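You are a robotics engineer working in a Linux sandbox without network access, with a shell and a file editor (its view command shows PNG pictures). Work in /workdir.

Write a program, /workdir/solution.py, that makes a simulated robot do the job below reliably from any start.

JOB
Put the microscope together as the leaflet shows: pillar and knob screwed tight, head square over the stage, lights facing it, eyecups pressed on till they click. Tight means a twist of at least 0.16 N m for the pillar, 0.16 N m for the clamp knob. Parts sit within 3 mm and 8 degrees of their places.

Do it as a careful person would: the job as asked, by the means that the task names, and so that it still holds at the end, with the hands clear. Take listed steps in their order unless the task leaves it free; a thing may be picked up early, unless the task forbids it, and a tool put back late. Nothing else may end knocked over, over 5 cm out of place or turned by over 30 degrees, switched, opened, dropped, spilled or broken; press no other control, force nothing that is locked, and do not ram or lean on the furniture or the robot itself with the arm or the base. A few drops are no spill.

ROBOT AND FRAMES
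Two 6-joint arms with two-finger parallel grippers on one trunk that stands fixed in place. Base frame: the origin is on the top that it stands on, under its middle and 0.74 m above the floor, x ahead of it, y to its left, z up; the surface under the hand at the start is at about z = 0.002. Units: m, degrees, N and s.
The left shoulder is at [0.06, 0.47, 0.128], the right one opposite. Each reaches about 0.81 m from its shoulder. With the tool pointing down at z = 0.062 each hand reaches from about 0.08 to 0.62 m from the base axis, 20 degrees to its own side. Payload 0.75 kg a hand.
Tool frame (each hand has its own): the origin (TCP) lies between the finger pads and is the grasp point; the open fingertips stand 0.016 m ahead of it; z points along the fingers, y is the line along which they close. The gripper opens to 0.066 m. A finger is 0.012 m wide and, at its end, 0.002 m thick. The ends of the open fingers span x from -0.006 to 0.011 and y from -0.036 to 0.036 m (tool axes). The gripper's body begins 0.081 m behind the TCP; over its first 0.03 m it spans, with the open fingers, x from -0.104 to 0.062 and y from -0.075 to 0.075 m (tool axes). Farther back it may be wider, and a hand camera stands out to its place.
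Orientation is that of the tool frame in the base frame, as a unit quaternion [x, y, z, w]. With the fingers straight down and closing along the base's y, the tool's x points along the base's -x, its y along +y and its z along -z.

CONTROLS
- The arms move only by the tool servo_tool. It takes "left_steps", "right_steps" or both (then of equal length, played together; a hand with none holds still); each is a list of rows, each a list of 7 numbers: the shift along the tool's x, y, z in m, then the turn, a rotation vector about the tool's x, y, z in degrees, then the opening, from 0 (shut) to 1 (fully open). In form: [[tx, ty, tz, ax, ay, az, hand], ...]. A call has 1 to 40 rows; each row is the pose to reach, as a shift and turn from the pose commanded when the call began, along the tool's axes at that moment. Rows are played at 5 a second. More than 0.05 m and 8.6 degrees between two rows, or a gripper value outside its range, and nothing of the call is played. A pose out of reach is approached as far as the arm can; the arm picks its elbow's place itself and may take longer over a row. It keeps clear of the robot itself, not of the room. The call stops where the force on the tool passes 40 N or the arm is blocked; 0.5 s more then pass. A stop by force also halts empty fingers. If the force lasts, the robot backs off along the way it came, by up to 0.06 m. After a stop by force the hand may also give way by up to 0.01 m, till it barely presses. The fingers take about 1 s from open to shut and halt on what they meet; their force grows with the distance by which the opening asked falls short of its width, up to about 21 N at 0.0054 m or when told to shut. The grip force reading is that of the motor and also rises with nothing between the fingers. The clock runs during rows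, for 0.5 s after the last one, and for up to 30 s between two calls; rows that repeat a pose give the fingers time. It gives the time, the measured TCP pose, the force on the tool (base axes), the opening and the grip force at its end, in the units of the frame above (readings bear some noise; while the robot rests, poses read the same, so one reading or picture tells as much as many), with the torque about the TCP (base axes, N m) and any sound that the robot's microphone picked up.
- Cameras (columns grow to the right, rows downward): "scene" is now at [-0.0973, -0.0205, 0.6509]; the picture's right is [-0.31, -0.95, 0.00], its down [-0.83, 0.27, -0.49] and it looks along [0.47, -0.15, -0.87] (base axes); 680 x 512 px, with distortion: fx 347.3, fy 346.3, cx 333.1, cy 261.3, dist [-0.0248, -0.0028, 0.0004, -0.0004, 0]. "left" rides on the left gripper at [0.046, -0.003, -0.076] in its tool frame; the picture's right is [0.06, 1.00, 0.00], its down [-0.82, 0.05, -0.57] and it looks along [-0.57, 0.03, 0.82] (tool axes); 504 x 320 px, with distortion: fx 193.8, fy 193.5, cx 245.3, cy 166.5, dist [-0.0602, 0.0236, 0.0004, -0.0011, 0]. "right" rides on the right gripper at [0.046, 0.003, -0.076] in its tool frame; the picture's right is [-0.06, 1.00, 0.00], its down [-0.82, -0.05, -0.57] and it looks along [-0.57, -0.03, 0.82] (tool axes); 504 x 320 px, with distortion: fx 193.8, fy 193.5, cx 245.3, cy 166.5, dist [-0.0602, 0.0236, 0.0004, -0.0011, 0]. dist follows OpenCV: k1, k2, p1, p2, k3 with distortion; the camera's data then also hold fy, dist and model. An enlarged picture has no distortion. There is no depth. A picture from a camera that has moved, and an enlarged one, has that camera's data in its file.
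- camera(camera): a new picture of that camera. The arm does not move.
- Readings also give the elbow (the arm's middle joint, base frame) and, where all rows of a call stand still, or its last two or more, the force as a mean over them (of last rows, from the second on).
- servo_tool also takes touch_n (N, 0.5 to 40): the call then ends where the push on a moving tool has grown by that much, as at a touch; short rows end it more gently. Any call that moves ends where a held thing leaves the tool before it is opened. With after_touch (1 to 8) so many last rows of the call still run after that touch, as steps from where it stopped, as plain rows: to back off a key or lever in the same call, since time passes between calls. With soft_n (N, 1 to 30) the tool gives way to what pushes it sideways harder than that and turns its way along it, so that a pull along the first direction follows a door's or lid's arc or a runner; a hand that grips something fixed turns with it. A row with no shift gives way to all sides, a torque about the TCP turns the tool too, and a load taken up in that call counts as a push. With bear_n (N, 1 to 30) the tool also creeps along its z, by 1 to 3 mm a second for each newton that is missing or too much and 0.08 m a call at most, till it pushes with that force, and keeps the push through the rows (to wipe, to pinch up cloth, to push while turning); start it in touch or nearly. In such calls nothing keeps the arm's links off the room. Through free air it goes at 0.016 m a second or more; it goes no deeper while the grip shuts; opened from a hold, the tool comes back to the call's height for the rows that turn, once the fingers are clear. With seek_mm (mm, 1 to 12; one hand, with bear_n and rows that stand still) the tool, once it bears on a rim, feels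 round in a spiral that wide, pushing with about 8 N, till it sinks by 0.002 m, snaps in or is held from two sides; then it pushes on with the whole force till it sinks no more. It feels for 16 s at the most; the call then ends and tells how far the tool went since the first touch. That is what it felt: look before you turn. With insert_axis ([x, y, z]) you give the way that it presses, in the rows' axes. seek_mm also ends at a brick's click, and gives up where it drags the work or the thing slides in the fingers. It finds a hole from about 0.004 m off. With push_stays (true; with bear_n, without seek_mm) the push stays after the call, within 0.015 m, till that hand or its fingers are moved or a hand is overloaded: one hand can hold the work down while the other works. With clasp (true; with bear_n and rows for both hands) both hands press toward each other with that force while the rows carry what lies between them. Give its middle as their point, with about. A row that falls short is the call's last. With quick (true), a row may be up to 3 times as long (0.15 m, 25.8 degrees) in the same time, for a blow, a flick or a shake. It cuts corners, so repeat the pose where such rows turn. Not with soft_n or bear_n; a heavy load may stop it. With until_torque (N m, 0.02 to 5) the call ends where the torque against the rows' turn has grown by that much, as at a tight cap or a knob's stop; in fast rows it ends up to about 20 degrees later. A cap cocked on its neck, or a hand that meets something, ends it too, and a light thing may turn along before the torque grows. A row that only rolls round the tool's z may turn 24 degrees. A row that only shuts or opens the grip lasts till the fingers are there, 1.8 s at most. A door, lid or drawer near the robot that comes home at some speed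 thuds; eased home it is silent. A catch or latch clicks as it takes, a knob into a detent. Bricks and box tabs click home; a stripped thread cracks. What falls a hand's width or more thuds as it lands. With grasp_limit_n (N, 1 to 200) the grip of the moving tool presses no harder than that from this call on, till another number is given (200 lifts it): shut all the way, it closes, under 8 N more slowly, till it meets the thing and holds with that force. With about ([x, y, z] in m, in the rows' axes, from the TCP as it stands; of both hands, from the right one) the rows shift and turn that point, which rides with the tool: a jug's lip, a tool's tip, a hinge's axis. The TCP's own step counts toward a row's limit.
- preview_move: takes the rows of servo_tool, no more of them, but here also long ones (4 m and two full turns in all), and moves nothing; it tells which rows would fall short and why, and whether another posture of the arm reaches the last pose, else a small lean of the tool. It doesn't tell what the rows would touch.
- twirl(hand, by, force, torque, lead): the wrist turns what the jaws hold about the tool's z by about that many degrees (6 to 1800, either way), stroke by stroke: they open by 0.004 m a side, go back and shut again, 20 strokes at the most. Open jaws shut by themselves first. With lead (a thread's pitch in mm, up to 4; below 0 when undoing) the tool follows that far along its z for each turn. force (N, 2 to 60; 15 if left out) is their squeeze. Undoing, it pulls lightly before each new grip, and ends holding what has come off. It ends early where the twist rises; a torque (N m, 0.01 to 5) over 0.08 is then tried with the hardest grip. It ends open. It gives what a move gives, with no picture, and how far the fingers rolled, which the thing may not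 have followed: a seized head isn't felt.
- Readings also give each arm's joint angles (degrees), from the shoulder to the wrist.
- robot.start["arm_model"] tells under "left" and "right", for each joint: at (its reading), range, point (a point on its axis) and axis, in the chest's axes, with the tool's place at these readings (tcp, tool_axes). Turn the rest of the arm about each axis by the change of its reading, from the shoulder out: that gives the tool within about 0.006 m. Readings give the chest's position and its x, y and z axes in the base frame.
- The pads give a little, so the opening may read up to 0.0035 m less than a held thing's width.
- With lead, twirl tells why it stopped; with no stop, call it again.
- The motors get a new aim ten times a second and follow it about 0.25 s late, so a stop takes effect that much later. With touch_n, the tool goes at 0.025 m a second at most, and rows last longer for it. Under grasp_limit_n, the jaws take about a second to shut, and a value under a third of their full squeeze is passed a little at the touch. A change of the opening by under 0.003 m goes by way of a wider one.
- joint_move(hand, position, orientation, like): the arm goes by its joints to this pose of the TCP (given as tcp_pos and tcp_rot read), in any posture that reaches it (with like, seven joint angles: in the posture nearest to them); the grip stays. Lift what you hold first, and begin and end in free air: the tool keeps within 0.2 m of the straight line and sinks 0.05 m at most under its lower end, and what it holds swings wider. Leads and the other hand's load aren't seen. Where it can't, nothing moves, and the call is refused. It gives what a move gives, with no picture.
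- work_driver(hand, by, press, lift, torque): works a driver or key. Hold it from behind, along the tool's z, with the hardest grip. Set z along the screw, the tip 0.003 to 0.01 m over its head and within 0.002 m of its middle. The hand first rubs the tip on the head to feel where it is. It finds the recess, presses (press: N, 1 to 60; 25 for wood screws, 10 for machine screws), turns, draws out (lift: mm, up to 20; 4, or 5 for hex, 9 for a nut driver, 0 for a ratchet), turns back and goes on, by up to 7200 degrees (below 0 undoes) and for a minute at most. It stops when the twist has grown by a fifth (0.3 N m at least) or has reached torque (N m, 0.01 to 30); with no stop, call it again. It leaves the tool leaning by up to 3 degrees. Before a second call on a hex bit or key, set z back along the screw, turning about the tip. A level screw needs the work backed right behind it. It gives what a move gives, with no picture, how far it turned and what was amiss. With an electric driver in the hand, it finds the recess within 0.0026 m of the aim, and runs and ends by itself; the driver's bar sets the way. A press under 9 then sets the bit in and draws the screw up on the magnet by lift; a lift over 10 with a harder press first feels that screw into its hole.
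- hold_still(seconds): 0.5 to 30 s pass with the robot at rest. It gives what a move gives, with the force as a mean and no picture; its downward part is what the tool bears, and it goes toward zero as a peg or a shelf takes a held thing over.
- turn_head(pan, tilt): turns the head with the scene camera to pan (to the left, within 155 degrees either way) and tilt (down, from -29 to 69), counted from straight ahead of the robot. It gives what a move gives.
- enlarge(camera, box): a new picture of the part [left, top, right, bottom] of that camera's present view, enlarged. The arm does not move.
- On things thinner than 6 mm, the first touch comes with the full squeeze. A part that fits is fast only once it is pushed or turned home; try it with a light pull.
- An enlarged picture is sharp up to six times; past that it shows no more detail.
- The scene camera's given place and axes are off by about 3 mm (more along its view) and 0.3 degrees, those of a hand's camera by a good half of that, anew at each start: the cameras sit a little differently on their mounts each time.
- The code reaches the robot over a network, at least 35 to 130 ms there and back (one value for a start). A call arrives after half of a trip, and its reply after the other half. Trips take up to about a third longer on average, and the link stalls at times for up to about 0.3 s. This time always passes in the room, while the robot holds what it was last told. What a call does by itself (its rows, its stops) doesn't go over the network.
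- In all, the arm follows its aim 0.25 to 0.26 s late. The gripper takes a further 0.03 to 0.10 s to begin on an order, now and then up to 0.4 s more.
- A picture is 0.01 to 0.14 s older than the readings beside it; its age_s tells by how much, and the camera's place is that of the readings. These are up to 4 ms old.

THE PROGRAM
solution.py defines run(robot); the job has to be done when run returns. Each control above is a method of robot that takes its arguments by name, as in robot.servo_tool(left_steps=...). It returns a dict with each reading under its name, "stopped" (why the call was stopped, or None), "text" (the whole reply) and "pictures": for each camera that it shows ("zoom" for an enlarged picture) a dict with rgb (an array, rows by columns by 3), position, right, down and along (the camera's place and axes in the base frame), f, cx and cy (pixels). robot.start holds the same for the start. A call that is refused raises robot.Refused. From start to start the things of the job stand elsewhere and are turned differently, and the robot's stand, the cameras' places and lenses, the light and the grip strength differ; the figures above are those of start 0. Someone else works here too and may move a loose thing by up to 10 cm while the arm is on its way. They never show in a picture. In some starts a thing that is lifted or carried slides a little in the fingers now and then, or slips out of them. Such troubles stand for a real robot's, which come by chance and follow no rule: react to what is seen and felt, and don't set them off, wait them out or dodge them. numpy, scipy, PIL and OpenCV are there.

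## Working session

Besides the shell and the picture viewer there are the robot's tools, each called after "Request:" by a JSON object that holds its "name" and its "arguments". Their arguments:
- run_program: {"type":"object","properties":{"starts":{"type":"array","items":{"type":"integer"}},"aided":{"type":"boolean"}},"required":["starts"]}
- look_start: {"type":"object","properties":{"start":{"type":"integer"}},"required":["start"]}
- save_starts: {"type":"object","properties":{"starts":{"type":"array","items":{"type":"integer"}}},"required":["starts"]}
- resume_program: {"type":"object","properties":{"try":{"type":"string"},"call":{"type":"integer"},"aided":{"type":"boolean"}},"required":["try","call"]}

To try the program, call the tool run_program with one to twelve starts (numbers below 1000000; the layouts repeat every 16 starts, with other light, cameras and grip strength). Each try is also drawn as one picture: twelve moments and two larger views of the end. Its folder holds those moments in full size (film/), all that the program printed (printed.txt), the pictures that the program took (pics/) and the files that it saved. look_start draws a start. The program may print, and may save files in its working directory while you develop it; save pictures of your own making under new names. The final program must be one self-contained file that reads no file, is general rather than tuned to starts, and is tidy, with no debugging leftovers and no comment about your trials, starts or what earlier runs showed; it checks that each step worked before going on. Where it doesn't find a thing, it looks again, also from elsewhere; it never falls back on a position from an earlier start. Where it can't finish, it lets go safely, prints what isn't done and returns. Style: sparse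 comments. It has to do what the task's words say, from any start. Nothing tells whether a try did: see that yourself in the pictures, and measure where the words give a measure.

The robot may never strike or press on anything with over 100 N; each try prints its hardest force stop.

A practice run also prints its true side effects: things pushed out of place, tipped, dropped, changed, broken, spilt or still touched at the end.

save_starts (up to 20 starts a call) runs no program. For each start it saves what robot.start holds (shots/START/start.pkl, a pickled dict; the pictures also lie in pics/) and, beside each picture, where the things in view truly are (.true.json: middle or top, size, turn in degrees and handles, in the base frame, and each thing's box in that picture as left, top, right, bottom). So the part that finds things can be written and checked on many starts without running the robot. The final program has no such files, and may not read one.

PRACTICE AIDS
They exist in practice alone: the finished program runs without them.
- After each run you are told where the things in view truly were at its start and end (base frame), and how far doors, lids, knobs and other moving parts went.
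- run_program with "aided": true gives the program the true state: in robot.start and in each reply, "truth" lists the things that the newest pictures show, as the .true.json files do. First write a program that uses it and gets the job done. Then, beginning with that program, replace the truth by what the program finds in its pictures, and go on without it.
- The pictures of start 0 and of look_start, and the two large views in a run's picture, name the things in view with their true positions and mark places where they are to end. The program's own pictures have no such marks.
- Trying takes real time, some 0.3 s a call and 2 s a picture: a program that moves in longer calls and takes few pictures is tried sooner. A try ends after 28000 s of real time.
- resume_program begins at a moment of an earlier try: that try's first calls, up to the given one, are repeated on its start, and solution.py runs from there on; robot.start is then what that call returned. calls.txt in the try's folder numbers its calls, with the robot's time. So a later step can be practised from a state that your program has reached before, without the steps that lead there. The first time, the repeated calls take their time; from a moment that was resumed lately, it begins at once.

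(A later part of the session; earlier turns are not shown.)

```bash
cd /workdir; cat runs/018_start28/log.txt | grep -v glide | cut -c1-230
```

```text
[15] survey base:0.93 rack:0.94 bracket:0.95 pillar:0.93 head:0.92 light:0.94 light:0.94 knob:0.95 plate:0.93 eyecup:0.93 eyecup:0.93 eyepiece:0.90 eyepiece:0.86 cpu 34.2
[15] saved survey
[15] plan pillar at [ 427.6 -105.    74.9] cost 0.00 direct True right lean 0.0 q [44.8 35.3 64.5  0.  80.1  2.5] -> [37.5 10.1 99.8 -0.  70.1  3.5] end [ 372.2 -230.7   24.7] cpu 0.7
[18] calibrate [-0.8 -0.5 -0.4  2.3 -0.9  2.4] [-0.2 -0.4 -0.2] eye [ 46.3   3.  -75.7] cpu 1.0
[22] look r hand [-3.2  2.2 -0.6] [-0.3 -0.2 -0.4] | pillar q=0.94 [ 1.  -0.1 -0.6] [ 0.  -0.2  6. ] cpu 0.4
[25] look r hand [-0.8 -0.3 -1.8] [-0.1  0.2  0. ] | pillar q=0.91 [0.4 1.5 0.2] [ 0.3 -0.1 -3. ] cpu 0.3
[31] grip 0.000 -> 0.0291 cpu 0.0
[37] look r hand [ 2.  -0.1  0. ] [0.2 0.2 0. ] | pillar q=0.83 [ 0.8 -1.1 -0.5] [ 0.9  1.1 -0. ] | base q=0.79 [ 0.1 -0.   0. ] [-0.  -0.  -0.1] cpu 1.8
[41] look r hand [-0.6 -1.3  0. ] [-0.1  0.3 -0.1] | pillar q=0.80 [-0.1 -0.2  0.1] [ 0.1  0.  -0. ] | base q=0.78 [-0.2  0.1  0. ] [-0. -0.  0.] cpu 1.4
[45]    servo_tool {'bear_n': 3, 'insert_axis': [0.0, -0.07, 1.0]} t 79.2 F [1.66, 1.32, 2.42] Tq [0.18, 0.11, 0.04] w 0.0292 | 
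[46]    servo_tool {'bear_n': 3, 'insert_axis': [0.0, -0.07, 1.0]} t 80.9 F [1.32, 0.85, 3.11] Tq [0.3, -0.09, 0.02] w 0.0292 | 
[46] lower 3.8 cpu 0.0
[47]    servo_tool {'until_torque': 0.1} t 89.5 F [2.4, 0.2, 0.2] Tq [0.29, 0.24, 0.09] w 0.029 | 
[47] roll False q [ 38.   11.1  99.4  -2.9  72.9 159.1] T [ 373.4 -232.4  109.1] tq 0.09 F [2.4 0.2 0.2] cpu 0.0
[50] grip 0.041 -> 0.0409 cpu 0.0
[51] roll False q [  37.9   11.1   99.1   -2.8   73.8 -158.9] T [ 372.1 -233.5  110.7] tq -0.02 F [ 2.1  1.1 -0.4] cpu 0.0
[54] grip 0.000 -> 0.0292 cpu 0.0
[55]    servo_tool {'until_torque': 0.1} t 105.0 F [-0.5, -1.0, 0.0] Tq [0.05, -0.15, 0.1] w 0.0292 | 
[55] roll False q [ 37.7   9.9 100.6  -2.4  71.1 159.7] T [ 373.5 -232.7  110.8] tq 0.1 F [-0.5 -1.   0. ] cpu 0.0
[56] grip 0.041 -> 0.0414 cpu 0.0
[57] roll False q [  37.8    9.9  100.7   -2.4   71.2 -159. ] T [ 372.8 -232.8  110.5] tq -0.01 F [0.5 1.8 1.1] cpu 0.0
[59] grip 0.000 -> 0.0295 cpu 0.0
[60]    servo_tool {'until_torque': 0.1} t 117.7 F [-2.4, -3.7, 0.0] Tq [-0.06, 0.08, 0.07] w 0.0295 | 
[60] roll False q [ 37.7  10.2 100.5  -2.4  71.4 159. ] T [ 373.  -233.3  109.3] tq 0.07 F [-2.4 -3.7  0. ] cpu 0.0
[61] grip 0.041 -> 0.0412 cpu 0.0
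[62] roll False q [  38.2   10.3  100.4   -2.    71.1 -158.6] T [ 371.7 -228.4  109.5] tq -0.06 F [-1.7 -1.4 -0.3] cpu 0.0
[66] grip 0.000 -> 0.0294 cpu 0.0
[67]    servo_tool {'until_torque': 0.1} t 130.8 F [0.3, 0.8, 0.8] Tq [0.01, 0.08, -0.12] w 0.0298 | stopped in row 7 (right hand): the torque grew by the amount asked; the commanded pose is now the measured one
[67] roll True q [ 37.7   9.9 100.6  -2.2  70.6 -33.3] T [ 374.3 -230.8  110.8] tq -0.12 F [0.3 0.8 0.8] cpu 0.0
[68] grip 0.041 -> 0.0405 cpu 0.0
[69] roll False q [  37.7   10.   100.5   -2.1   70.4 -160.1] T [ 375.1 -230.2  110.7] tq -0.04 F [2.1 2.2 1.1] cpu 0.0
[72] grip 0.000 -> 0.029 cpu 0.0
[73]    servo_tool {'until_torque': 0.25} t 141.8 F [-0.6, -0.8, 0.0] Tq [0.03, -0.15, -0.37] w 0.029 | stopped in row 11 (right hand): the torque grew by the amount asked; the commanded pose is now the measured one
[73] roll True q [  38.2   10.2  100.7   -2.7   71.  -141.2] T [ 371.9 -231.2  108.5] tq -0.37 F [-0.6 -0.8  0. ] cpu 0.0
[74] grip 0.046 -> 0.0462 cpu 0.0
[76] grip 0.046 -> 0.0462 cpu 0.0
[80] look r hand [ 0.4 -1.1  1. ] [-0.1  0.   0.1] | pillar q=0.93 [-0.  -0.1 -0.6] [-0.2  0.2 -1.1] | base q=0.92 [-0.7 -1.3  0. ] [-0.  -0.  -0.9] cpu 1.0
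[80] saved pillar
[80]    where pillar [-0.2  0.  -0.6] [ 0.2  0.2 -1.1]
[81]    truth microscope base [0.307, -0.238, 0.019] yaw -87.0 tilt 0 [0.002, 0.035]
[81]    truth focus bracket [0.284, -0.518, 0.025] yaw -98.0 tilt 0 [0.002, 0.047]
[81]    truth pillar [0.369, -0.235, 0.098] yaw -1.0 tilt 0 [0.024, 0.172]
[81] plan bracket at [ 287.9 -515.8   23.5] cost 0.00 direct True right lean 0.0 q [-10.3  -5.  136.2  -2.6  50.2  -5.9] -> [ 39.8   3.8 100.   -2.3  77.9  33.6] end [ 274.5 -238.1  119.4] cpu 0.2
[87] look r hand [-7.7  0.3 -0.2] [-0.2 -0.   0. ] | bracket q=0.94 [ 0.   0.2 -0.1] [ 0.1  0.1 -0.2] cpu 0.5
[90] look r hand [ 0.1 -0.3 -0.2] [ 0.   0.  -0.1] | bracket q=0.93 [ 0.1 -0.2  0.1] [0. 0. 0.] cpu 0.4
[93] grip 0.000 -> 0.0317 cpu 0.0
[99] look r hand [-1.9 -0.5  1. ] [ 0.  -0.3  0. ] | bracket q=0.84 [-0.1 -0.2 -0.1] [-0.   0.2 -0.1] | base q=0.83 [-0.  0.  0.] [-0. -0. -0.] cpu 1.4
[103] look r hand [-0.2 -0.2 -0.7] [-0.1  0.1  0. ] | bracket q=0.83 [-0.  0. -0.] [-0. -0. -0.] | base q=0.80 [-0.1 -0.   0. ] [-0. -0. -0.] cpu 1.2
[108]    servo_tool {'bear_n': 5, 'insert_axis': [0.01, 0.04, 1.0]} t 184.6 F [0.58, 0.2, 0.27] Tq [-0.07, 0.03, 0.08] w 0.0317 | 
[109]    servo_tool {'bear_n': 5, 'insert_axis': [0.01, 0.04, 1.0]} t 186.2 F [0.62, -0.15, -0.21] Tq [-0.08, -0.01, 0.06] w 0.0317 | 
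[110]    servo_tool {'bear_n': 5, 'insert_axis': [0.01, 0.04, 1.0]} t 187.8 F [1.01, 0.09, -0.08] Tq [-0.02, -0.01, 0.06] w 0.0317 | 
[111]    servo_tool {'bear_n': 5, 'insert_axis': [0.01, 0.04, 1.0]} t 189.5 F [0.47, -0.26, 1.94] Tq [-0.1, 0.05, 0.05] w 0.0317 | 
[112]    servo_tool {'bear_n': 5, 'insert_axis': [0.01, 0.04, 1.0]} t 191.1 F [0.54, -0.25, 4.68] Tq [0.05, -0.11, 0.06] w 0.0317 | 
[112] lower 0.5 cpu 0.1
[114] grip 0.048 -> 0.0474 cpu 0.0
[118] look r hand [-0.3 -0.2 -0.1] [-0.1  0.1  0. ] | bracket q=0.92 [ 0.8 -0.7 -0.3] [ 0.2 -0.   0.1] | base q=0.75 [-0.  0.  0.] [-0. -0. -0.] cpu 1.3
[118] saved bracket
[118]    where bracket [0.4 0.5 0.1] [ 0.1 -0.7 -0.4]
[119]    truth microscope base [0.307, -0.238, 0.019] yaw -87.0 tilt 0 [0.002, 0.035]
[119]    truth focus bracket [0.313, -0.238, 0.141] yaw -88.0 tilt 1 [0.117, 0.165]
[119] plan knob at [158.4 -80.4  12.5] cost 0.60 direct True right lean 0.0 q [ 75.8  19.  105.9  -1.5  56.8  34.3] -> [37.5  7.3 89.3 -2.  85.4  1.3] end [ 371.2 -233.   164.2] cpu 1.2
[123] look r hand [-2.3 -3.3  0.4] [ 0.2  0.2 -0.1] | knob q=0.95 [ 0.3  0.2 -0.2] [-1.   0.4  7.3] cpu 0.7
[126] look r hand [-0.9 -0.6  0.4] [ 0.   0.3 -0.1] | knob q=0.91 [-0.3 -0.6 -0.3] [-0.4 -0.  17.7] cpu 0.6
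[131] grip 0.000 -> 0.0312 cpu 0.0
[137] look r hand [ 3.3  0.1 -0.8] [-0.   0.4  0. ] | knob q=0.87 [-1.8 -0.3 -0.6] [ 0.3 -5.9  0.1] | base q=0.78 [-0.3  0.1  0. ] [ 0.  -0.  -0.1] cpu 1.6
[141] look r hand [-1.  -1.7 -0.6] [-0.1  0.1  0. ] | knob q=0.81 [-0.3 -0.1  0.2] [ 0.2 -0.6  0.1] | base q=0.73 [ 0.2 -0.   0. ] [0.  0.  0.1] cpu 2.1
[147]    servo_tool {'bear_n': 3, 'insert_axis': [-0.11, -0.07, 0.99]} t 233.7 F [-0.84, 0.49, 5.83] Tq [-0.24, -0.01, -0.03] w 0.0312 | 
[147] lower 8.3 cpu 0.1
[148]    servo_tool {'until_torque': 0.1} t 242.0 F [-1.4, -0.6, 1.9] Tq [0.12, -0.08, 0.07] w 0.0311 | 
[148] roll False q [ 40.    2.6  94.7  -6.3  78.9 158.7] T [ 369.7 -231.7  191.9] tq 0.07 F [-1.4 -0.6  1.9] cpu 0.0
```

```bash
cd /workdir; ls; wc -l src/*.py dev/*.py; cat src/g_arm.py
```

```text
__pycache__
dev
pics
runs
shots
solution.py
src
start0
    96 src/a_geom.py
    40 src/b_kin.py
   162 src/c_mesh.py
    70 src/d_parts.py
   218 src/e_view.py
   170 src/f_scan.py
   202 src/g_arm.py
   252 src/h_plan.py
   274 src/i_bench.py
   100 src/j_job.py
    65 dev/ba.py
    53 dev/ba_init.py
    16 dev/ba_show.py
    68 dev/collect1.py
    55 dev/collect2.py
    29 dev/exp1.py
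    82 dev/hook.py
    28 dev/lib.py
     6 dev/looks.py
    23 dev/mk_layouts.py
    45 dev/models.py
    16 dev/off.py
    11 dev/sheet.py
     8 dev/sub.py
    12 dev/t_plan.py
    18 dev/t_scan.py
     9 dev/x.py
  2128 total


# ---------------------------------------------------------------- the arms

WIDEST = 0.066
PLAY = vec(0.32, 0.46, 0.53, 0.21, 0.11, 0.33)  # degrees by which friction keeps each joint behind its aim
STIFFNESS = 2000  # N for each m by which the aim lies too deep
SAG = vec(0, -0.65, -0.55, 0.1, 0, 0)


class Trouble(Exception):
    pass


def zoom_box(view, points, border):
    at = view.project(points)
    low, high = np.maximum(at.min(0) - border, 0), np.minimum(at.max(0) + border, view.size)
    return [int(v) for v in np.r_[low, high]] if np.all(high - low > 12) else None


class Eye(Body):
    """One of the robot's cameras, on the head or on an arm."""

    def __init__(self, robot, name, picture, arm=None):
        super().__init__(parent=arm and arm.hand)
        self.robot, self.name, self.arm = robot, name, arm
        self.T, self.white = camera_pose(picture), white_of(picture)
        self.lens, self.mount = view_of(picture, self, self.white), self.local

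    def view(self, balance=False):
        picture = self.robot.camera(camera=self.name)['pictures'][self.name]
        if balance:
            self.white = white_of(picture)
        if self.arm:
            self.arm.note(camera_pose(picture) @ inv(self.mount), self.arm.q)
        return view_of(picture, self, self.white)

    def zoom(self, points, border=8):
        """A list with an enlarged view of the points, or with none if they are out of sight."""
        box = zoom_box(self.lens, points, border)
        return [view_of(self.robot.enlarge(camera=self.name, box=box)['pictures']['zoom'], self, self.white)] if box else []


class Arm:
    """An arm, with a running estimate of how its true joints and hand differ from their readings."""

    def __init__(self, robot, side):
        self.robot, self.side = robot, side
        self.hand = Body(PALM)
        self.fingers = [Body(mesh, parent=self.hand) for mesh in FINGERS]
        self.error = np.zeros(12)
        self.spread = np.diag(np.r_[1.2, 1.2, 1.5, 2.2, 2.5, 2.5, [3 * MM] * 3, [0.006] * 3] ** 2)
        self.q, self.held, self.opening, self.calibrated = None, None, WIDEST, False
        self.read(robot.start)
        self.aim, self.play = self.q, PLAY
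        self.eye = Eye(robot, side, robot.start['pictures'][side], self)

    @property
    def T(self):
        return self.hand.T

    def true(self, q):
        return moved(chain(self.side, q + self.error[:6])[0], self.error[6:])

    def reach(self, poses, margin=1.0):
        """The readings at which the hand truly has these poses; NaN where it can't."""
        q = joints_for(self.side, rot(-self.error[9:]) @ poses[..., :3, :3], poses[..., :3, 3] - self.error[6:9]) - self.error[:6]
        good = np.all((q > LIMITS[:, 0] + margin) & (q < LIMITS[:, 1] - margin), -1) & (q[..., 4] > 8)
        return np.where(good[..., None], q, np.nan)

    def joints(self, T, margin=1.0):
        q = self.reach(T, margin)
        return None if np.isnan(q).any() else q

    def near(self, T):
        q = self.joints(T, -5)
        if q is None:
            raise Trouble(f'the {self.side} arm does not reach')
        return q

    def note(self, T, q):
        """Takes up a reading of the tool's pose, with joint angles that are near it."""
        weight = np.repeat([1 / (0.1 * MM), 1 / 0.001], 3)
        J = weight[:, None] * jacobian(self.side, q)
        q = q + np.linalg.solve(J.T @ J + np.eye(6) / 0.3 ** 2, J.T @ (weight * gap(chain(self.side, q)[0], T)))
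        if self.q is not None:
            travel = np.abs(q - self.q)
            self.spread += np.diag(np.r_[0.03 ** 2 * (travel + travel.mean()), np.repeat([0.1 * MM, 0.0002], 3) ** 2 * (travel.sum() + 10)])
        self.q, self.hand.T = q, self.true(q)

    def read(self, reply):
        value = lambda name: reply[f'{self.side}_{name}']
        self.note(pose(Rotation.from_quat(value('tcp_rot')).as_matrix(), value('tcp_pos')),
                  np.delete(value('joint angles'), 2) * MIRROR[self.side])
        self.width, self.force, self.torque = value('grip_width'), vec(*value('force')), vec(*value('torque'))
        for finger, sign in zip(self.fingers, (1, -1)):
            finger.local = shift(0, sign * self.width / 2, 0)
        return reply

    def slopes(self):
        return np.hstack([jacobian(self.side, self.q + self.error[:6]), np.eye(6)])

    def doubt(self):
        A = self.slopes()
        return np.linalg.inv(A @ self.spread @ A.T)

    def learn(self, covariance):
        """Takes up the hand's pose as the pictures have just shown it."""
        A, seen = self.slopes(), self.T
        before = A @ self.spread @ A.T
        gain = self.spread @ A.T @ np.linalg.inv(before)
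        self.error += gain @ gap(self.true(self.q), seen)
        self.error[6:] += gap(self.true(self.q), seen)
        self.spread += gain @ (covariance + np.linalg.inv(doubt(0.4, 0.12)) - before) @ gain.T

    def servo(self, rows, **options):
        return self.read(self.robot.servo_tool(**{self.side + '_steps': [[float(v) for v in row] for row in rows]}, **options))

    def stay(self, rows=1, **options):
        return self.servo([[0] * 6 + [self.opening / WIDEST]] * rows, **options)

    def grip(self, opening, newtons=200):
        self.opening = min(opening, WIDEST)
        self.stay(2, grasp_limit_n=newtons)

    def press(self, newtons, rows=5, **options):
        """Pushes straight down."""
        now, lower = (chain(self.side, q)[0] for q in (self.q, self.near(raised(self.T, -0.01))))
        axis = now[:3, :3].T @ unit(lower[:3, 3] - now[:3, 3])
        reply = self.stay(rows, bear_n=newtons, insert_axis=[float(v) for v in axis], **options)
        sunk = self.near(raised(self.T, -newtons / STIFFNESS))
        self.aim = sunk + np.clip(8 * (sunk - self.q), -self.play, self.play)
        return reply

    def relax(self):
        """Takes the aim back to where the arm stands, so that it presses on nothing."""
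        step = inv(chain(self.side, self.aim + SAG)[0]) @ chain(self.side, self.q + SAG)[0]
        self.aim = self.q
        self.servo([np.r_[step[:3, 3], np.degrees(rotvec(step)), self.opening / WIDEST] * np.r_[[s] * 6, 1] for s in (0.5, 1)])

    def roll(self, to, stride=23, **options):
        """Turns the last joint to that angle; tells whether something stopped it."""
        steps = np.linspace(0, to - self.aim[5], int(abs(to - self.aim[5]) / stride) + 2)[1:]
        stopped = self.servo([[0, 0, 0, 0, 0, a, self.opening / WIDEST] for a in steps], **options)['stopped']
        self.aim = np.r_[self.aim[:5], self.q[5]]
        return bool(stopped)

    def follow(self, path, touching=False):
        """Plays joint angles, a row each, aiming ahead of the joints' friction."""
        while len(path):
            part, path = path[:20], path[20:]
            start, before, rows, play = self.q, self.q, [], self.play
            lead = old_lead = np.clip(self.aim - self.q, -play, play)
            origin = inv(chain(self.side, self.aim + SAG)[0])
            for q in part:
                lead = np.clip(lead + 8 * (q - before), -play, play)
                step, before, self.aim = origin @ chain(self.side, q + lead + SAG)[0], q, q + lead
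                rows.append(np.r_[step[:3, 3], np.degrees(rotvec(step)), self.opening / WIDEST])
            reply = self.servo(rows)
            if reply['stopped']:
                self.aim = self.q
                raise Trouble(f'the {self.side} arm was stopped: {reply["stopped"]}')
            if not touching:
                if np.abs(before - start).max() < 2:
                    beyond = np.clip((self.q - before) * np.sign(lead), -0.2, 0.2) * (np.abs(lead - old_lead) > 1.5 * play)
                    self.play = np.clip(play - 0.2 * beyond, 0.4 * PLAY, 1.4 * PLAY)
                driven = (np.abs(self.q - start) > 0.25) & (np.abs(lead) == play)
                self.aim = self.q + np.where(driven, np.sign(lead) * self.play, np.clip(self.aim - self.q, -self.play, self.play))

    def paced(self, stations, stride):
        """Rows through the joint angles of the stations, with a gentle start and end."""
        fine = np.concatenate([np.linspace(a, b, int(np.abs(b - a).max() / 4) + 2) for a, b in zip(stations, stations[1:])])
        poses = [chain(self.side, q)[0] for q in fine]
        steps = np.array([gap(a, b) for a, b in zip(poses, poses[1:])])
        cost = np.maximum(np.linalg.norm(steps[:, :3], axis=1) / stride, np.degrees(np.linalg.norm(steps[:, 3:], axis=1)) / 6.5)
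        way = np.r_[0, np.cumsum(cost + 1e-9)]
        speeds = np.r_[0.5, np.ones(int(way[-1])), 0.5] if way[-1] > 0.2 else np.ones(1)
        marks = np.cumsum(speeds) / speeds.sum() * way[-1]
        return np.column_stack([np.interp(marks, way, column) for column in fine.T])

    def line(self, A, B, margin=1.0):
        """Joint angles along the straight line between two poses, or None."""
        d = gap(A, B)
        stations = [self.joints(moved(A, d * s), margin) for s in np.linspace(0, 1, int(norm(d[:3]) / 0.015) + 2)]
        if any(q is None for q in stations) or np.abs(np.diff(stations, axis=0)).max() > 45:
            return None
        return stations

    def glide(self, T, stride=0.015, touching=False):
        stations = self.line(self.T, T, -5)
        if stations is None:
            raise Trouble(f'the {self.side} arm has no straight way')
        self.follow(self.paced([self.q] + stations[1:], stride), touching)

    def settle(self, T, mm=0.8, point=np.zeros(3)):
        """Brings a point that rides on the hand to its place."""
        for tries in range(6):
            miss = apply(T, point) - apply(self.T, point)
            slack = mm * (1 + 0.1 * tries)
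            if norm(miss * (1, 1, 0.6)) < slack * MM and np.degrees(norm(gap(self.T, T)[3:])) < max(slack, 0.8):
                break
            self.glide(T)
```

```bash
cd /workdir; cat src/h_plan.py
```

```text
# ---------------------------------------------------------------- planning

TABLE, TIP, STEEPEST = 0.002, 16.0, 62
FINGER_DOTS = [np.vstack([p[p[:, 2] > -0.02], q[q[:, 2] <= -0.02]]) for p, q in ((m.skin, m.dots(6 * MM)) for m in FINGERS)]
PALM_DOTS = PALM.dots(11 * MM)
ROBOT_DOTS = Mesh(
    piece([(50, 0), (50, 20), (28, 20), (28, 600)], ROBOT),
    *[piece([(105, 0), (105, 25), (68, 25), (68, 170), (0, 170)], ROBOT, shift(1000 * p * (1, 1, 0))) for p in SHOULDER.values()]).dots(6 * MM)

# Where each part may be pinched: the point (mm), the width there, and how far the fingertips may reach past the point.
PINCHES = {
    'plate': [((0, 0, 6), 59.6, (3.0,))],
    'light': [((0, 0, z), 15.6, (7.0, 4.5, 2.5)) for z in (23, 27, 19)],
    'pillar': [((0, 0, 83), 30, (13.0,)), ((0, 0, 62), 30, (10.0, 7.0))],
    'bracket': [((0, 74, 30), 31.6, (10.0,))],
    'knob': [((0, 0, 17.5), 33.2, (10.0,))],
    'head': [((0, 0, 66), 55, (6.5,))],
    'eyepiece': [((0, 0, 27), 29.4, (6.0,))],
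    'eyecup': [((0, 0, 14), 38, (8.0,))],
}
SCREWED = ('pillar', 'knob')


class Grasp:
    def __init__(self, mesh, point, width, closing, lean, depth, cost):
        self.point, self.closing, self.lean, self.depth, self.cost = vec(*point), closing, lean, depth, cost
        self.width, self.opening = width * MM, min(width * MM + 0.016, WIDEST)
        self.tool = self.frame(closing)
        x, _, z = apply(inv(self.tool), mesh.points).T
        self.standoff = max(0.04, 0.03 - z[np.abs(x) < 0.022].min(initial=0))

    def frame(self, closing):
        R = tool_axes(rot(closing, self.lean) @ -EZ, closing)
        return pose(R, (self.point - R @ (0.3, 0, TIP - self.depth)) * MM)

    def tool_at(self, part):
        """The tool's pose for the part as it now lies, with the fingertips clear of what it lies on."""
        closing = self.closing
        if part.kind in ROUND + ('light',) and abs(part.T[2, 2]) < 0.9:
            across = unit(np.cross(part.T[2, :3], EZ))
            closing = across * np.sign(across @ closing)
        T = part.T @ self.frame(closing)
        short = lowest(part) + 1.5 * MM - apply(T, finger_dots(self.opening))[:, 2].min()
        return backed(T, max(short, 0) / -T[2, 2])


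def lowest(body):
    return apply(body.T, body.mesh.points)[:, 2].min()


def grasps(part):
    closings = [EY] if part.kind in ROUND else [EY, -EY] if part.kind == 'head' else [EX, -EX]
    if part.kind == 'light':
        across = unit(np.cross(part.T[2, :3], EZ))
        closings = [across, -across] if part.T[2, 2] < 0.9 else [level(a) for a in range(0, 360, 45)]
    options = [Grasp(part.mesh, point, width, closing, lean, depth, 0.15 * rank + 0.25 * k)
               for rank, (point, width, depths) in enumerate(PINCHES[part.kind]) for k, depth in enumerate(depths)
               for closing in closings for lean in np.arange(-180, 180, 7.5)]
    tree = cKDTree(part.mesh.skin)

    def fits(grasp):
        hand = np.vstack([finger_dots(grasp.width + extra) for extra in (0.005, 0.016)] + [PALM_DOTS])
        return min(tree.query(apply(backed(grasp.tool, d), hand), distance_upper_bound=0.003)[0].min() for d in (0, 0.012, 0.024)) > 1.6 * MM

    return [g for g in options if min(abs(g.lean) - 30, *(angle(T[:3, :3] @ g.tool[:3, 2], -EZ) for T in twins(part.kind, part.T)[:2])) < STEEPEST and fits(g)]


def finger_dots(width):
    return np.vstack([dots + sign * EY * width / 2 for dots, sign in zip(FINGER_DOTS, (1, -1))])


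def twins(kind, T):
    """The poses in which a part looks just the same."""
    if kind not in ROUND:
        return [T, T @ pose(rot(EZ, 180))] if kind == 'head' else [T]
    if abs(T[2, 2]) > 0.9:
        return [T @ pose(rot(EZ, a)) for a in range(0, 360, 15)]
    return [T @ pose(rot(EZ, heading(T[2, :3]) + a)) for a in (0, 180)]


def backed(T, distance):
    return T @ shift(0, 0, -distance)


def raised(T, height):
    return shift(0, 0, height) @ T


class Room:
    """Tells how far a hand and its load stay from everything else."""

    def __init__(self, bodies, walls, watcher):
        self.watcher = watcher
        self.tree = cKDTree(np.vstack([walls, ROBOT_DOTS] + [apply(b.T, b.mesh.skin) for b in bodies]), balanced_tree=False)

    def free(self, points, most=0.03):
        return min(self.tree.query(points, distance_upper_bound=most)[0].min(), most)

    def around(self, arm, q, widths, floor=TABLE):
        """The clearance of the fingers, and of the rest of the arm."""
        T, places, _ = chain(arm.side, q + arm.error[:6])
        T = moved(T, arm.error[6:])
        fingers, palm = apply(T, np.vstack([finger_dots(w) for w in widths])), apply(T, PALM_DOTS)
        forearm = self.free(np.linspace(places[2], places[3], 10), 0.09) - 0.05
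        return (self.free(fingers, 0.02) if fingers[:, 2].min() > floor + 1.4 * MM else 0.0,
                min(self.free(palm, 0.04) - 0.004, palm[:, 2].min() - TABLE, forearm))


def posture_costs(arm, grasp, poses):
    """How awkward it is for the arm to hold a part in these poses."""
    T = poses @ grasp.tool
    tilt = np.degrees(np.arccos(np.clip(-T[..., 2, 2], -1, 1)))
    if tilt.min() > STEEPEST:
        return tilt + np.inf
    q = arm.reach(np.array([T, backed(T, grasp.standoff), raised(T, 0.045)]), 6)
    cost = (tilt / 40) ** 2 + 0.3 * (q[0, ..., 3] / 90) ** 2 + 0.3 * (q[0, ..., 5] / 150) ** 4
    cost += 3 * ramp(q[..., 4].min(0), 35, 10) + 3 * ramp(q[..., 2].min(0), 40, 15)
    return np.where((tilt < STEEPEST) & (np.ptp(q, axis=0).max(-1) < 45), cost, np.inf)


class Site:
    """The poses that a part may have at one end of a move, and what it costs an arm to hold it there."""

    def __init__(self, room, part, poses):
        self.room, self.poses = room, np.array(poses)
        self.floor, self.bounds, self.costs = lowest(Body(part.mesh, poses[0])), {}, {}

    def postures(self, arm, grasp):
        if (arm, grasp) not in self.bounds:
            self.bounds[arm, grasp] = posture_costs(arm, grasp, self.poses)
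        return self.bounds[arm, grasp]

    def crowding(self, arm, grasp, T):
        stances = [(T, (grasp.opening, (grasp.opening + grasp.width) / 2, grasp.width))]
        stances += [(way(T, d), (grasp.opening,)) for way, far in ((backed, grasp.standoff), (raised, 0.035)) for d in (0.015, far)]
        fingers = rest = np.inf
        for P, widths in stances:
            q = arm.joints(P)
            fingers, rest = np.minimum((fingers, rest), (0, 0) if q is None else self.room.around(arm, q, widths, self.floor))
            if fingers < 1.8 * MM or rest < 6 * MM:
                return np.inf
        sights = apply(T, np.array([[x, y, 0.012] for x in (-0.012, 0.012) for y in (-0.012, 0.012)]))
        hidden = np.mean(cast([Body(PALM, T)], self.room.watcher, unit(sights - self.room.watcher))[3] >= 0)
        return 3 * ramp(fingers, 8 * MM, 1 * MM) ** 2 + 3 * ramp(rest, 22 * MM, 5 * MM) ** 2 + 0.8 * hidden

    def best(self, arm, grasp):
        """The least cost, and the part's pose for it."""
        if (arm, grasp) not in self.costs:
            bounds, best = self.postures(arm, grasp), (np.inf, None)
            for k in np.argsort(bounds):
                if bounds[k] >= best[0] - 0.1:
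                    break
                best = min(best, (bounds[k] + self.crowding(arm, grasp, self.poses[k] @ grasp.tool), self.poses[k]), key=lambda b: b[0])
            self.costs[arm, grasp] = best
        return self.costs[arm, grasp]


class Move:
    def __init__(self, cost=np.inf, arm=None, grasp=None, start=None, end=None):
        self.cost, self.arm, self.grasp, self.start, self.end = cost, arm, grasp, start, end


def best_move(start, end, holds, limit=np.inf):
    """The cheapest of the holds (an arm and a grasp each) for taking a part from one site to the other."""
    best = Move(limit)
    holds = [hold for hold in holds if start.postures(*hold).min() < limit]
    bounds = [hold[1].cost + start.postures(*hold).min() + end.postures(*hold).min() for hold in holds]
    for k in np.argsort(bounds):
        if bounds[k] >= best.cost - 0.1:
            break
        arm, grasp = holds[k]
        first, A = start.best(arm, grasp)
        if grasp.cost + first + end.postures(arm, grasp).min() < best.cost:
            second, B = end.best(arm, grasp)
            best = min(best, Move(grasp.cost + first + second, arm, grasp, A, B), key=lambda m: m.cost)
    return best if best.arm else Move()


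def best_detour(part, start, end, stops, holds_in, holds_out, limit):
    """The cost of the cheapest way by one of the stops (a cost and a pose each), and the move to that stop."""
    poses = np.array([twins(part.kind, T) for _, T in stops])
    bounds, usable = np.array([cost for cost, _ in stops]), []
    for site, holds in [(start, holds_in), (end, holds_out)][:2 if end else 1]:
        bound = np.full(len(stops), np.inf)
        usable.append([])
        for arm, grasp in sorted(holds, key=lambda hold: hold[1].cost + site.postures(*hold).min()):
            if site.postures(arm, grasp).min() < limit:
                here = grasp.cost + posture_costs(arm, grasp, poses).min(1)
                if np.any(here + site.postures(arm, grasp).min() < np.minimum(bound + 1, limit)) and site.best(arm, grasp)[0] < limit:
                    bound = np.minimum(bound, here + site.best(arm, grasp)[0])
                    usable[-1].append((arm, grasp))
        bounds = bounds + bound
    best = (limit, Move())
    for k in np.argsort(bounds)[:60]:
        if bounds[k] >= best[0] - 0.5:
            break
        stop, left = Site(start.room, part, poses[k]), best[0] - stops[k][0]
        onward = best_move(stop, end, usable[1], left).cost if end else 0
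        first = best_move(start, stop, usable[0], left - onward)
        if first.arm:
            best = (stops[k][0] + first.cost + onward, first)
    return best


def lying_up(part):
    """What will point up when the part is put down much as it lies."""
    up = part.T[2, :3] * (1, 1, 0)
    ups = [unit(up) * np.cos(a) + EZ * np.sin(a) for a in np.radians(np.arange(-25, 26))]
    return min(ups, key=lambda u: part.mesh.middle * EZ @ u - (part.mesh.points @ u).min())


def route(room, arm, T, load):
    """Joint stations from where the arm is to a pose, lifted as far as it takes to pass everything."""
    end, best = arm.joints(T), (0.0, None)
    if end is None:
        raise Trouble(f'the {arm.side} arm does not reach')

    def above(P, height):
        Q = raised(P, max(height - P[2, 3], 0))
        inward = unit((SHOULDER[arm.side] - P[:3, 3]) * (1, 1, 0))
        for pull in np.arange(0, 0.2, 0.02):
            q = arm.joints(shift(inward * pull) @ Q)
            if q is not None and q[2] > 22 or pull == 0 and height <= P[2, 3]:
                return q
        return None

    def clearance(q):
        clear = min(room.around(arm, q, (max(arm.opening, arm.width),)))
        P = arm.true(q)
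        points = apply(P, np.vstack([load, [0, arm.width / 2, TIP * MM]]))
        return min(clear, room.free(points), points[:, 2].min() - TABLE)

    ends = [(arm.T, clearance(arm.q)), (T, clearance(end))]
    for height in np.r_[0, np.arange(min(arm.T[2, 3], T[2, 3]) + 0.03, 0.45, 0.035)]:
        stations = [arm.q, above(arm.T, height), above(T, height), end]
        if any(q is None for q in stations) or max(np.abs(stations[k] - stations[k + 1]).max() for k in (0, 2)) > 100:
            continue
        share = 1.0
        for q in arm.paced(stations, 0.02):
            place = arm.true(q)[:3, 3]
            need = min([0.018] + [0.7 * clear + 0.2 * norm(place - P[:3, 3]) for P, clear in ends])
            share = min(share, clearance(q) / max(need, 1e-4))
            if share < best[0]:
                break
        if share >= 1:
            return stations
        best = max(best, (share, stations), key=lambda b: b[0])
    if best[0] < 0.5:
        raise Trouble(f'the {arm.side} arm has no clear way')
    return best[1]
```

```bash
cd /workdir; cat src/i_bench.py
```

```text
# ---------------------------------------------------------------- seeing, picking and placing

AREA = (0.04, 0.62, -0.6, 0.27)
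SIGHT = (0.02, 0.76, -0.68, 0.36)
LEAN = {'pillar': 0, 'knob': 0, 'eyecup': 16, 'eyepiece': 23, 'head': 16, 'bracket': 16}
DETOUR = 2.0
PARK = {'left': (0.25, 0.58, 0.3), 'right': (0.2, -0.68, 0.3)}


class Lost(Trouble):
    pass


def pointing_down(side, place):
    place = vec(*place)
    return pose(tool_axes(-EZ, level(heading(place - SHOULDER[side]) + 90)), place)


def corners(body):
    return apply(body.T, body.mesh.points[::5])


def leaflet_dots(top, bodies):
    """Points on the sheets that lean against the wall, and on the wall behind them."""
    rgb = top.rgb
    paper = (np.ptp(rgb, axis=2) < 0.2 * rgb.max(2)).astype(np.uint8)
    paper = cv2.morphologyEx(paper, cv2.MORPH_CLOSE, np.ones((9, 9)))
    for body in bodies:
        if body.kind in ('base', 'head', 'bracket', 'pillar'):
            cv2.fillConvexPoly(paper, cv2.convexHull(top.project(apply(body.T, body.mesh.points)).astype(np.int32)), 0)
    paper = cv2.morphologyEx(paper, cv2.MORPH_OPEN, np.ones((60, 50)))
    labels = cv2.connectedComponents(paper)[1]
    paper = np.isin(labels, labels[0][labels[0] > 0])
    paper[int((SIGHT[1] - 0.36) * MAP_SCALE):] = False
    u = np.arange(0, paper.shape[1], 5)
    u = u[paper[:, u].any(0)]
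    if not len(u):
        return np.zeros((0, 3))
    feet = np.column_stack([SIGHT[1] - (len(paper) - paper[::-1, u].argmax(0)) / MAP_SCALE, SIGHT[3] - u / MAP_SCALE, 0 * u])
    sheets = feet[:, None] + np.linspace(0, 1, 60)[:, None] * vec(0.16, 0, 0.27)
    wall = np.stack(np.meshgrid(np.percentile(feet[:, 0], 50) + 0.16, np.arange(-0.7, 0.5, 0.01), np.arange(0, 0.6, 0.01)), -1)
    return np.vstack([sheets.reshape(-1, 3), wall.reshape(-1, 3)])


def bare_spots(top):
    """Places on the table, each with the distance to the nearest thing or edge that the picture shows."""
    smooth = cv2.GaussianBlur(top.rgb, (0, 0), 1.2)
    slope = np.linalg.norm(np.dstack([cv2.Sobel(smooth, -1, *d) for d in ((1, 0), (0, 1))]), axis=2)
    clear = cv2.distanceTransform(((slope < 0.25) & top.seen).astype(np.uint8), cv2.DIST_L2, 5) / MAP_SCALE
    places = np.array([(x, y, 0) for x in np.arange(0.1, 0.5, 0.02) for y in np.arange(-0.5, 0.11, 0.02)])
    u, v = top.project(places).astype(int).T
    return places, clear[v, u]


def resting_doubt(part):
    return lying_doubt(part) * 2 if part.parent is None else doubt(1.5, 2)


def held_doubt(arm, slip=1.0):
    """How a part can have moved between the fingers."""
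    pivot = apply(arm.T, vec(0, 0, 0.01)) - arm.held.T[:3, 3]
    return doubt(vec(2.5 * slip, 0.3, 2.5 * slip), vec(0.4, 6 * slip, 0.6), arm.T, pivot)


class Bench:
    def __init__(self, robot):
        self.robot = robot
        self.arms = {side: Arm(robot, side) for side in ('right', 'left')}
        self.parts, self.walls, self.scene = [], np.zeros((0, 3)), None

    def named(self, kind):
        return [p for p in self.parts if p.kind == kind]

    def room(self, *without):
        return Room([p for p in self.parts if p not in without], self.walls, self.scene.T[:3, 3])

    def robot_bodies(self):
        return [b for arm in self.arms.values() for b in [arm.hand] + arm.fingers]

    def carry(self, arm, T):
        load = apply(arm.held.local, arm.held.mesh.skin[::3]) if arm.held else np.zeros((0, 3))
        arm.follow(arm.paced(route(self.room(arm.held), arm, T, load), 0.03 if arm.held else 0.04))

    def park(self, arm):
        T = pointing_down(arm.side, PARK[arm.side])
        if norm(arm.T[:3, 3] - T[:3, 3]) > 0.05:
            self.carry(arm, T)

    def chart(self):
        views = [self.scene.view(balance=not self.parts)]
        x0, x1, y0, y1 = AREA
        box = zoom_box(views[0], np.array([[x, y, z] for x in (x0, x1) for y in (y0, y1) for z in (0, 0.1)]), 0)
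        us, vs = (np.linspace(box[k], box[k + 2], 4) for k in (0, 1))
        for i in range(3):
            for j in range(3):
                views += self.scene.zoom(views[0].eye + views[0].rays(np.array([[us[i], vs[j]], [us[i + 1], vs[j + 1]]])), 3)
        return views

    def survey(self):
        """Clears the view, finds the parts, and corrects the scene camera's place by them."""
        for arm in self.arms.values():
            out = arm.T[:3, 3] - SHOULDER[arm.side]
            lifted = SHOULDER[arm.side] * (1, 1, 0) + level(heading(out)) * min(norm(out[:2]), 0.38) + EZ * max(0.3, arm.T[2, 3])
            stations = [arm.joints(pointing_down(arm.side, p)) for p in (lifted, PARK[arm.side])]
            arm.follow(arm.paced([arm.q] + stations, 0.04))
        self.robot.turn_head(pan=-22, tilt=56)
        self.scene = Eye(self.robot, 'scene', self.robot.camera(camera='scene')['pictures']['scene'])
        views = self.chart()
        self.parts = detect(map_of(views, SIGHT), [kind for kind, n in COUNT.items() for _ in range(n)], [], AREA)
        if not self.named('base'):
            raise Trouble('the base was not found')
        self.base = self.named('base')[0]
        self.base.T = resting('base', EZ, heading(self.base.T[:3, 0]), self.base.middle, TABLE)
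        free = {p: lying_doubt(p) for p in self.parts}
        free[self.base], free[self.scene] = doubt((6, 6, 0.1), (0.05, 0.05, 5)), doubt(4, 0.4)
        fit(views[1:] + self.scene.zoom(corners(self.base)), self.parts, free, reaches=(3, 2, 1.2, 1))
        top = map_of(views, SIGHT)
        self.walls, self.spots = leaflet_dots(top, self.parts), bare_spots(top)

    def calibrate(self, arm):
        """Finds where the hand truly is, from over the table, and where its camera sits on it."""
        aim = self.base.middle if arm.side == 'right' else vec(0.24, 0.1, 0)
        arm.opening = WIDEST
        self.carry(arm, pointing_down(arm.side, aim * (1, 1, 0) + (0, -0.04 if arm.side == 'right' else 0.04, 0.24)))
        wide = arm.eye.view(balance=True)
        tips = np.vstack([apply(f.T, np.array([[0, 0, 0.016], [0, 0, -0.02]])) for f in arm.fingers])
        fit(arm.eye.zoom(tips, 25), arm.fingers, {arm.eye: doubt(1.5, 0.1)}, reaches=(3, 2, 1))
        covariance = self.align(arm, wide)[1]
        if covariance is None:
            raise Trouble(f'the {arm.side} camera does not show the parts')
        arm.learn(covariance)
        arm.calibrated = True

    def sight(self, arm, views, landmarks, subjects, reaches, priors):
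        """Fits the hand and the subjects, allowing for small errors in the landmarks' places."""
        loose = {b: doubt(2, 2) if b.kind == 'light' else doubt(0.8, 0.5) for b in landmarks if b not in subjects and b is not self.base}
        kept = {b: b.local for b in loose}
        share, covariance = fit(views, [b for b in dict.fromkeys([*subjects, *landmarks]) if b.mesh], {arm.hand: arm.doubt()} | subjects | loose,
                                self.parts + self.robot_bodies(), reaches, priors, most=160)
        for b, local in kept.items():
            b.local = local
        return share, covariance[:6, :6]

    def align(self, arm, view):
        """Corrects the hand's pose by all that its camera shows."""
        shown = [p for p in self.parts if not p.rides_on(arm.hand) and view.shows(view.project(p.middle), -40)]
        prior, best = arm.T, (0.0, arm.T, None)
        root, chance = np.linalg.cholesky(np.linalg.inv(arm.doubt())), np.random.default_rng(0)
        reaches = (10, 5, 2.5, 1.5) if arm.calibrated else (25, 15, 8, 4, 2)
        for attempt in range(12 if shown else 0):
            arm.hand.T = moved(prior, root @ chance.normal(size=6) * (attempt > 0))
            share, covariance = self.sight(arm, [view], shown, {}, reaches, {arm.hand: prior})
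            best = max(best, (share, arm.T, covariance), key=lambda b: b[0])
            if best[0] > (0.6 if arm.calibrated else 0.7) - 0.02 * attempt:
                break
        arm.hand.T = best[1] if best[0] > 0.35 else prior
        return shown, best[2] if best[0] > 0.35 else None

    def look(self, arm, subjects, focus, scene=True):
        """Fits the hand and the subjects (a dict of their information matrices) to close views of the focus points."""
        wide = arm.eye.view()
        close = arm.eye.zoom(focus, 25)
        far = self.scene.zoom(focus, 14) if scene else []
        priors = {b: b.local for b in [arm.hand, *subjects]}
        shown = self.align(arm, wide)[0]
        others = self.parts + self.robot_bodies()
        fit([wide] + far, list(subjects), subjects, others, (8, 5, 3), priors)
        self.views = [wide] + close + far
        parallax = {self.scene: doubt(0.1, 0.1, pivot=self.base.middle - self.scene.T[:3, 3])} if far else {}
        arm.learn(self.sight(arm, self.views, shown, subjects | parallax, (3, 1.8, 1), priors)[1])
        return {b: max(quality(v, b, others) for v in self.views) for b in subjects}

    def stops(self, part, room):
        """Poses in which the part may be put down for a while, each with a cost."""
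        up = lying_up(part) if part.kind == 'light' else EZ
        span = np.linalg.norm(apply(resting(part.kind, up), part.mesh.points)[:, :2], axis=1).max()
        places, bare = self.spots
        free = np.array([room.free(np.array([p + EZ * z for z in (0.01, 0.04, 0.08)]), 0.1) for p in places])
        costs = ramp(free - span, 0.05, 0.01) + ramp(bare - span, 0.015, 0)
        chosen = []
        for k in np.argsort(costs):
            if bare[k] > 0.7 * span and free[k] > span + 0.012 and all(norm(places[k] - places[j]) > 0.035 for j in chosen):
                chosen.append(k)
        yaws = [0] if part.kind in ROUND else range(0, 360, 30)
        return [(costs[k], resting(part.kind, up, yaw, places[k], TABLE)) for k in chosen for yaw in yaws]

    def plan(self, part, goals):
        """The cost of taking the part to one of the goals, the first move of that, and whether it is the only one."""
        room = self.room(part)
        start, end = Site(room, part, twins(part.kind, part.T)), Site(room, part, [raised(T, 2 * MM) for T in goals])
        holds = [(arm, grasp) for grasp in grasps(part) for arm in self.arms.values()]
        last = [(arm, grasp) for arm, grasp in holds if abs(grasp.lean) <= LEAN.get(part.kind, 180)]
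        direct = best_move(start, end, last)
        if direct.cost > DETOUR + 0.5:
            cost, move = best_detour(part, start, end, self.stops(part, room), holds, last, min(direct.cost - DETOUR, 30))
            if move.arm:
                return cost + DETOUR, move, False
        return direct.cost, direct, True

    def grasp(self, part, move):
        """Goes to the part, looks at it closely, and shuts the fingers on it."""
        arm, grasp = move.arm, move.grasp
        for other in self.arms.values():
            if other is not arm:
                self.park(other)
        if not arm.calibrated:
            self.calibrate(arm)
        part.T, arm.opening, arm.grasp = move.start, grasp.opening, grasp
        self.carry(arm, backed(grasp.tool_at(part), grasp.standoff))
        for distance in (grasp.standoff, 0.018):
            arm.settle(backed(grasp.tool_at(part), distance), 2.5)
            if self.look(arm, {part: resting_doubt(part)}, corners(part), scene=distance > 0.03)[part] < 0.5:
                raise Lost(f'the {part.kind} is not where it was')
        T = grasp.tool_at(part)
        arm.settle(backed(T, 0.018), 2.5)
        arm.glide(backed(T, 0.006), 0.006)
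        arm.settle(backed(T, 0.005), 1.2)
        arm.glide(T, 0.003, touching=True)
        arm.grip(0)
        if not -0.005 < arm.width - grasp.width < 0.003:
            raise Lost(f'the {part.kind} was missed')
        part.attach(arm.hand)
        closing = part.local[1, :3] * (1, 1, 0) if part.kind in ROUND + ('light',) else grasp.closing
        point, R = apply(part.local, grasp.point * MM), swing(part.local[:3, :3] @ closing, EY)
        part.local, arm.held = pose(R, point * (1, 0, 1) - R @ point) @ part.local, part

    def hover(self, arm, host, seat, height):
        """Holds the part over its seat on the host, as both cameras see them."""
        part = arm.held
        target = lambda h: raised(host.T @ seat, h) @ inv(part.local)
        self.carry(arm, target(height + 0.012))
        for slip, h in ((1, height + 0.012), (0.15, height), (0.1, height)):
            arm.settle(target(h), 2)
            subjects = {part: held_doubt(arm, slip)}
            if host.mesh:
                subjects |= {host: doubt(0.8, 0.8), self.base: doubt((1, 1, 0.1), (0.05, 0.05, 0.5))}
            focus = np.vstack([corners(part), apply(host.T @ seat, part.mesh.points[::5])])
            for body, score in self.look(arm, subjects, focus).items():
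                if score < 0.45:
                    raise Lost(f'the {body.kind} is not where it was')
            d = gap(arm.T, target(h))
            if (h == height or not host.mesh) and norm(d[:2]) < 3 * MM and np.degrees(norm(d[3:])) < 2.5:
                break

    def lower(self, arm, host, seat, entry, rest=0.0, newtons=5):
        """Lets the part down past the rim at the entry height; gives the height at which it came to rest."""
        part = arm.held
        target = lambda h: raised(host.T @ seat, h) @ inv(part.local)
        height = lambda: part.T[2, 3] - (host.T @ seat)[2, 3]
        arm.glide(target(entry + 0.005), 0.006)
        arm.settle(target(entry + 0.004), 0.9 if host.mesh else 2, part.local[:3, 3])
        arm.glide(target(max(entry - 0.004, rest - 0.001)), 0.003, touching=True)
        before = np.inf
        while rest - 0.006 < height() < before - 1.5 * MM:
            before = height()
            arm.press(newtons)
        return height()

    def release(self, arm, parent=None):
        part, arm.held = arm.held, None
        part.attach(parent)
        arm.relax()
        arm.grip(arm.grasp.opening)
        arm.glide(backed(arm.T, arm.grasp.standoff), 0.012)

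    def set_down(self, arm, T):
        part, table = arm.held, Body()
        self.hover(arm, table, T, 0.01)
        self.lower(arm, table, T, 0.002, newtons=2)
        self.release(arm)
        if self.look(arm, {part: lying_doubt(part)}, corners(part))[part] < 0.6:
            raise Lost(f'the {part.kind} has rolled')
```

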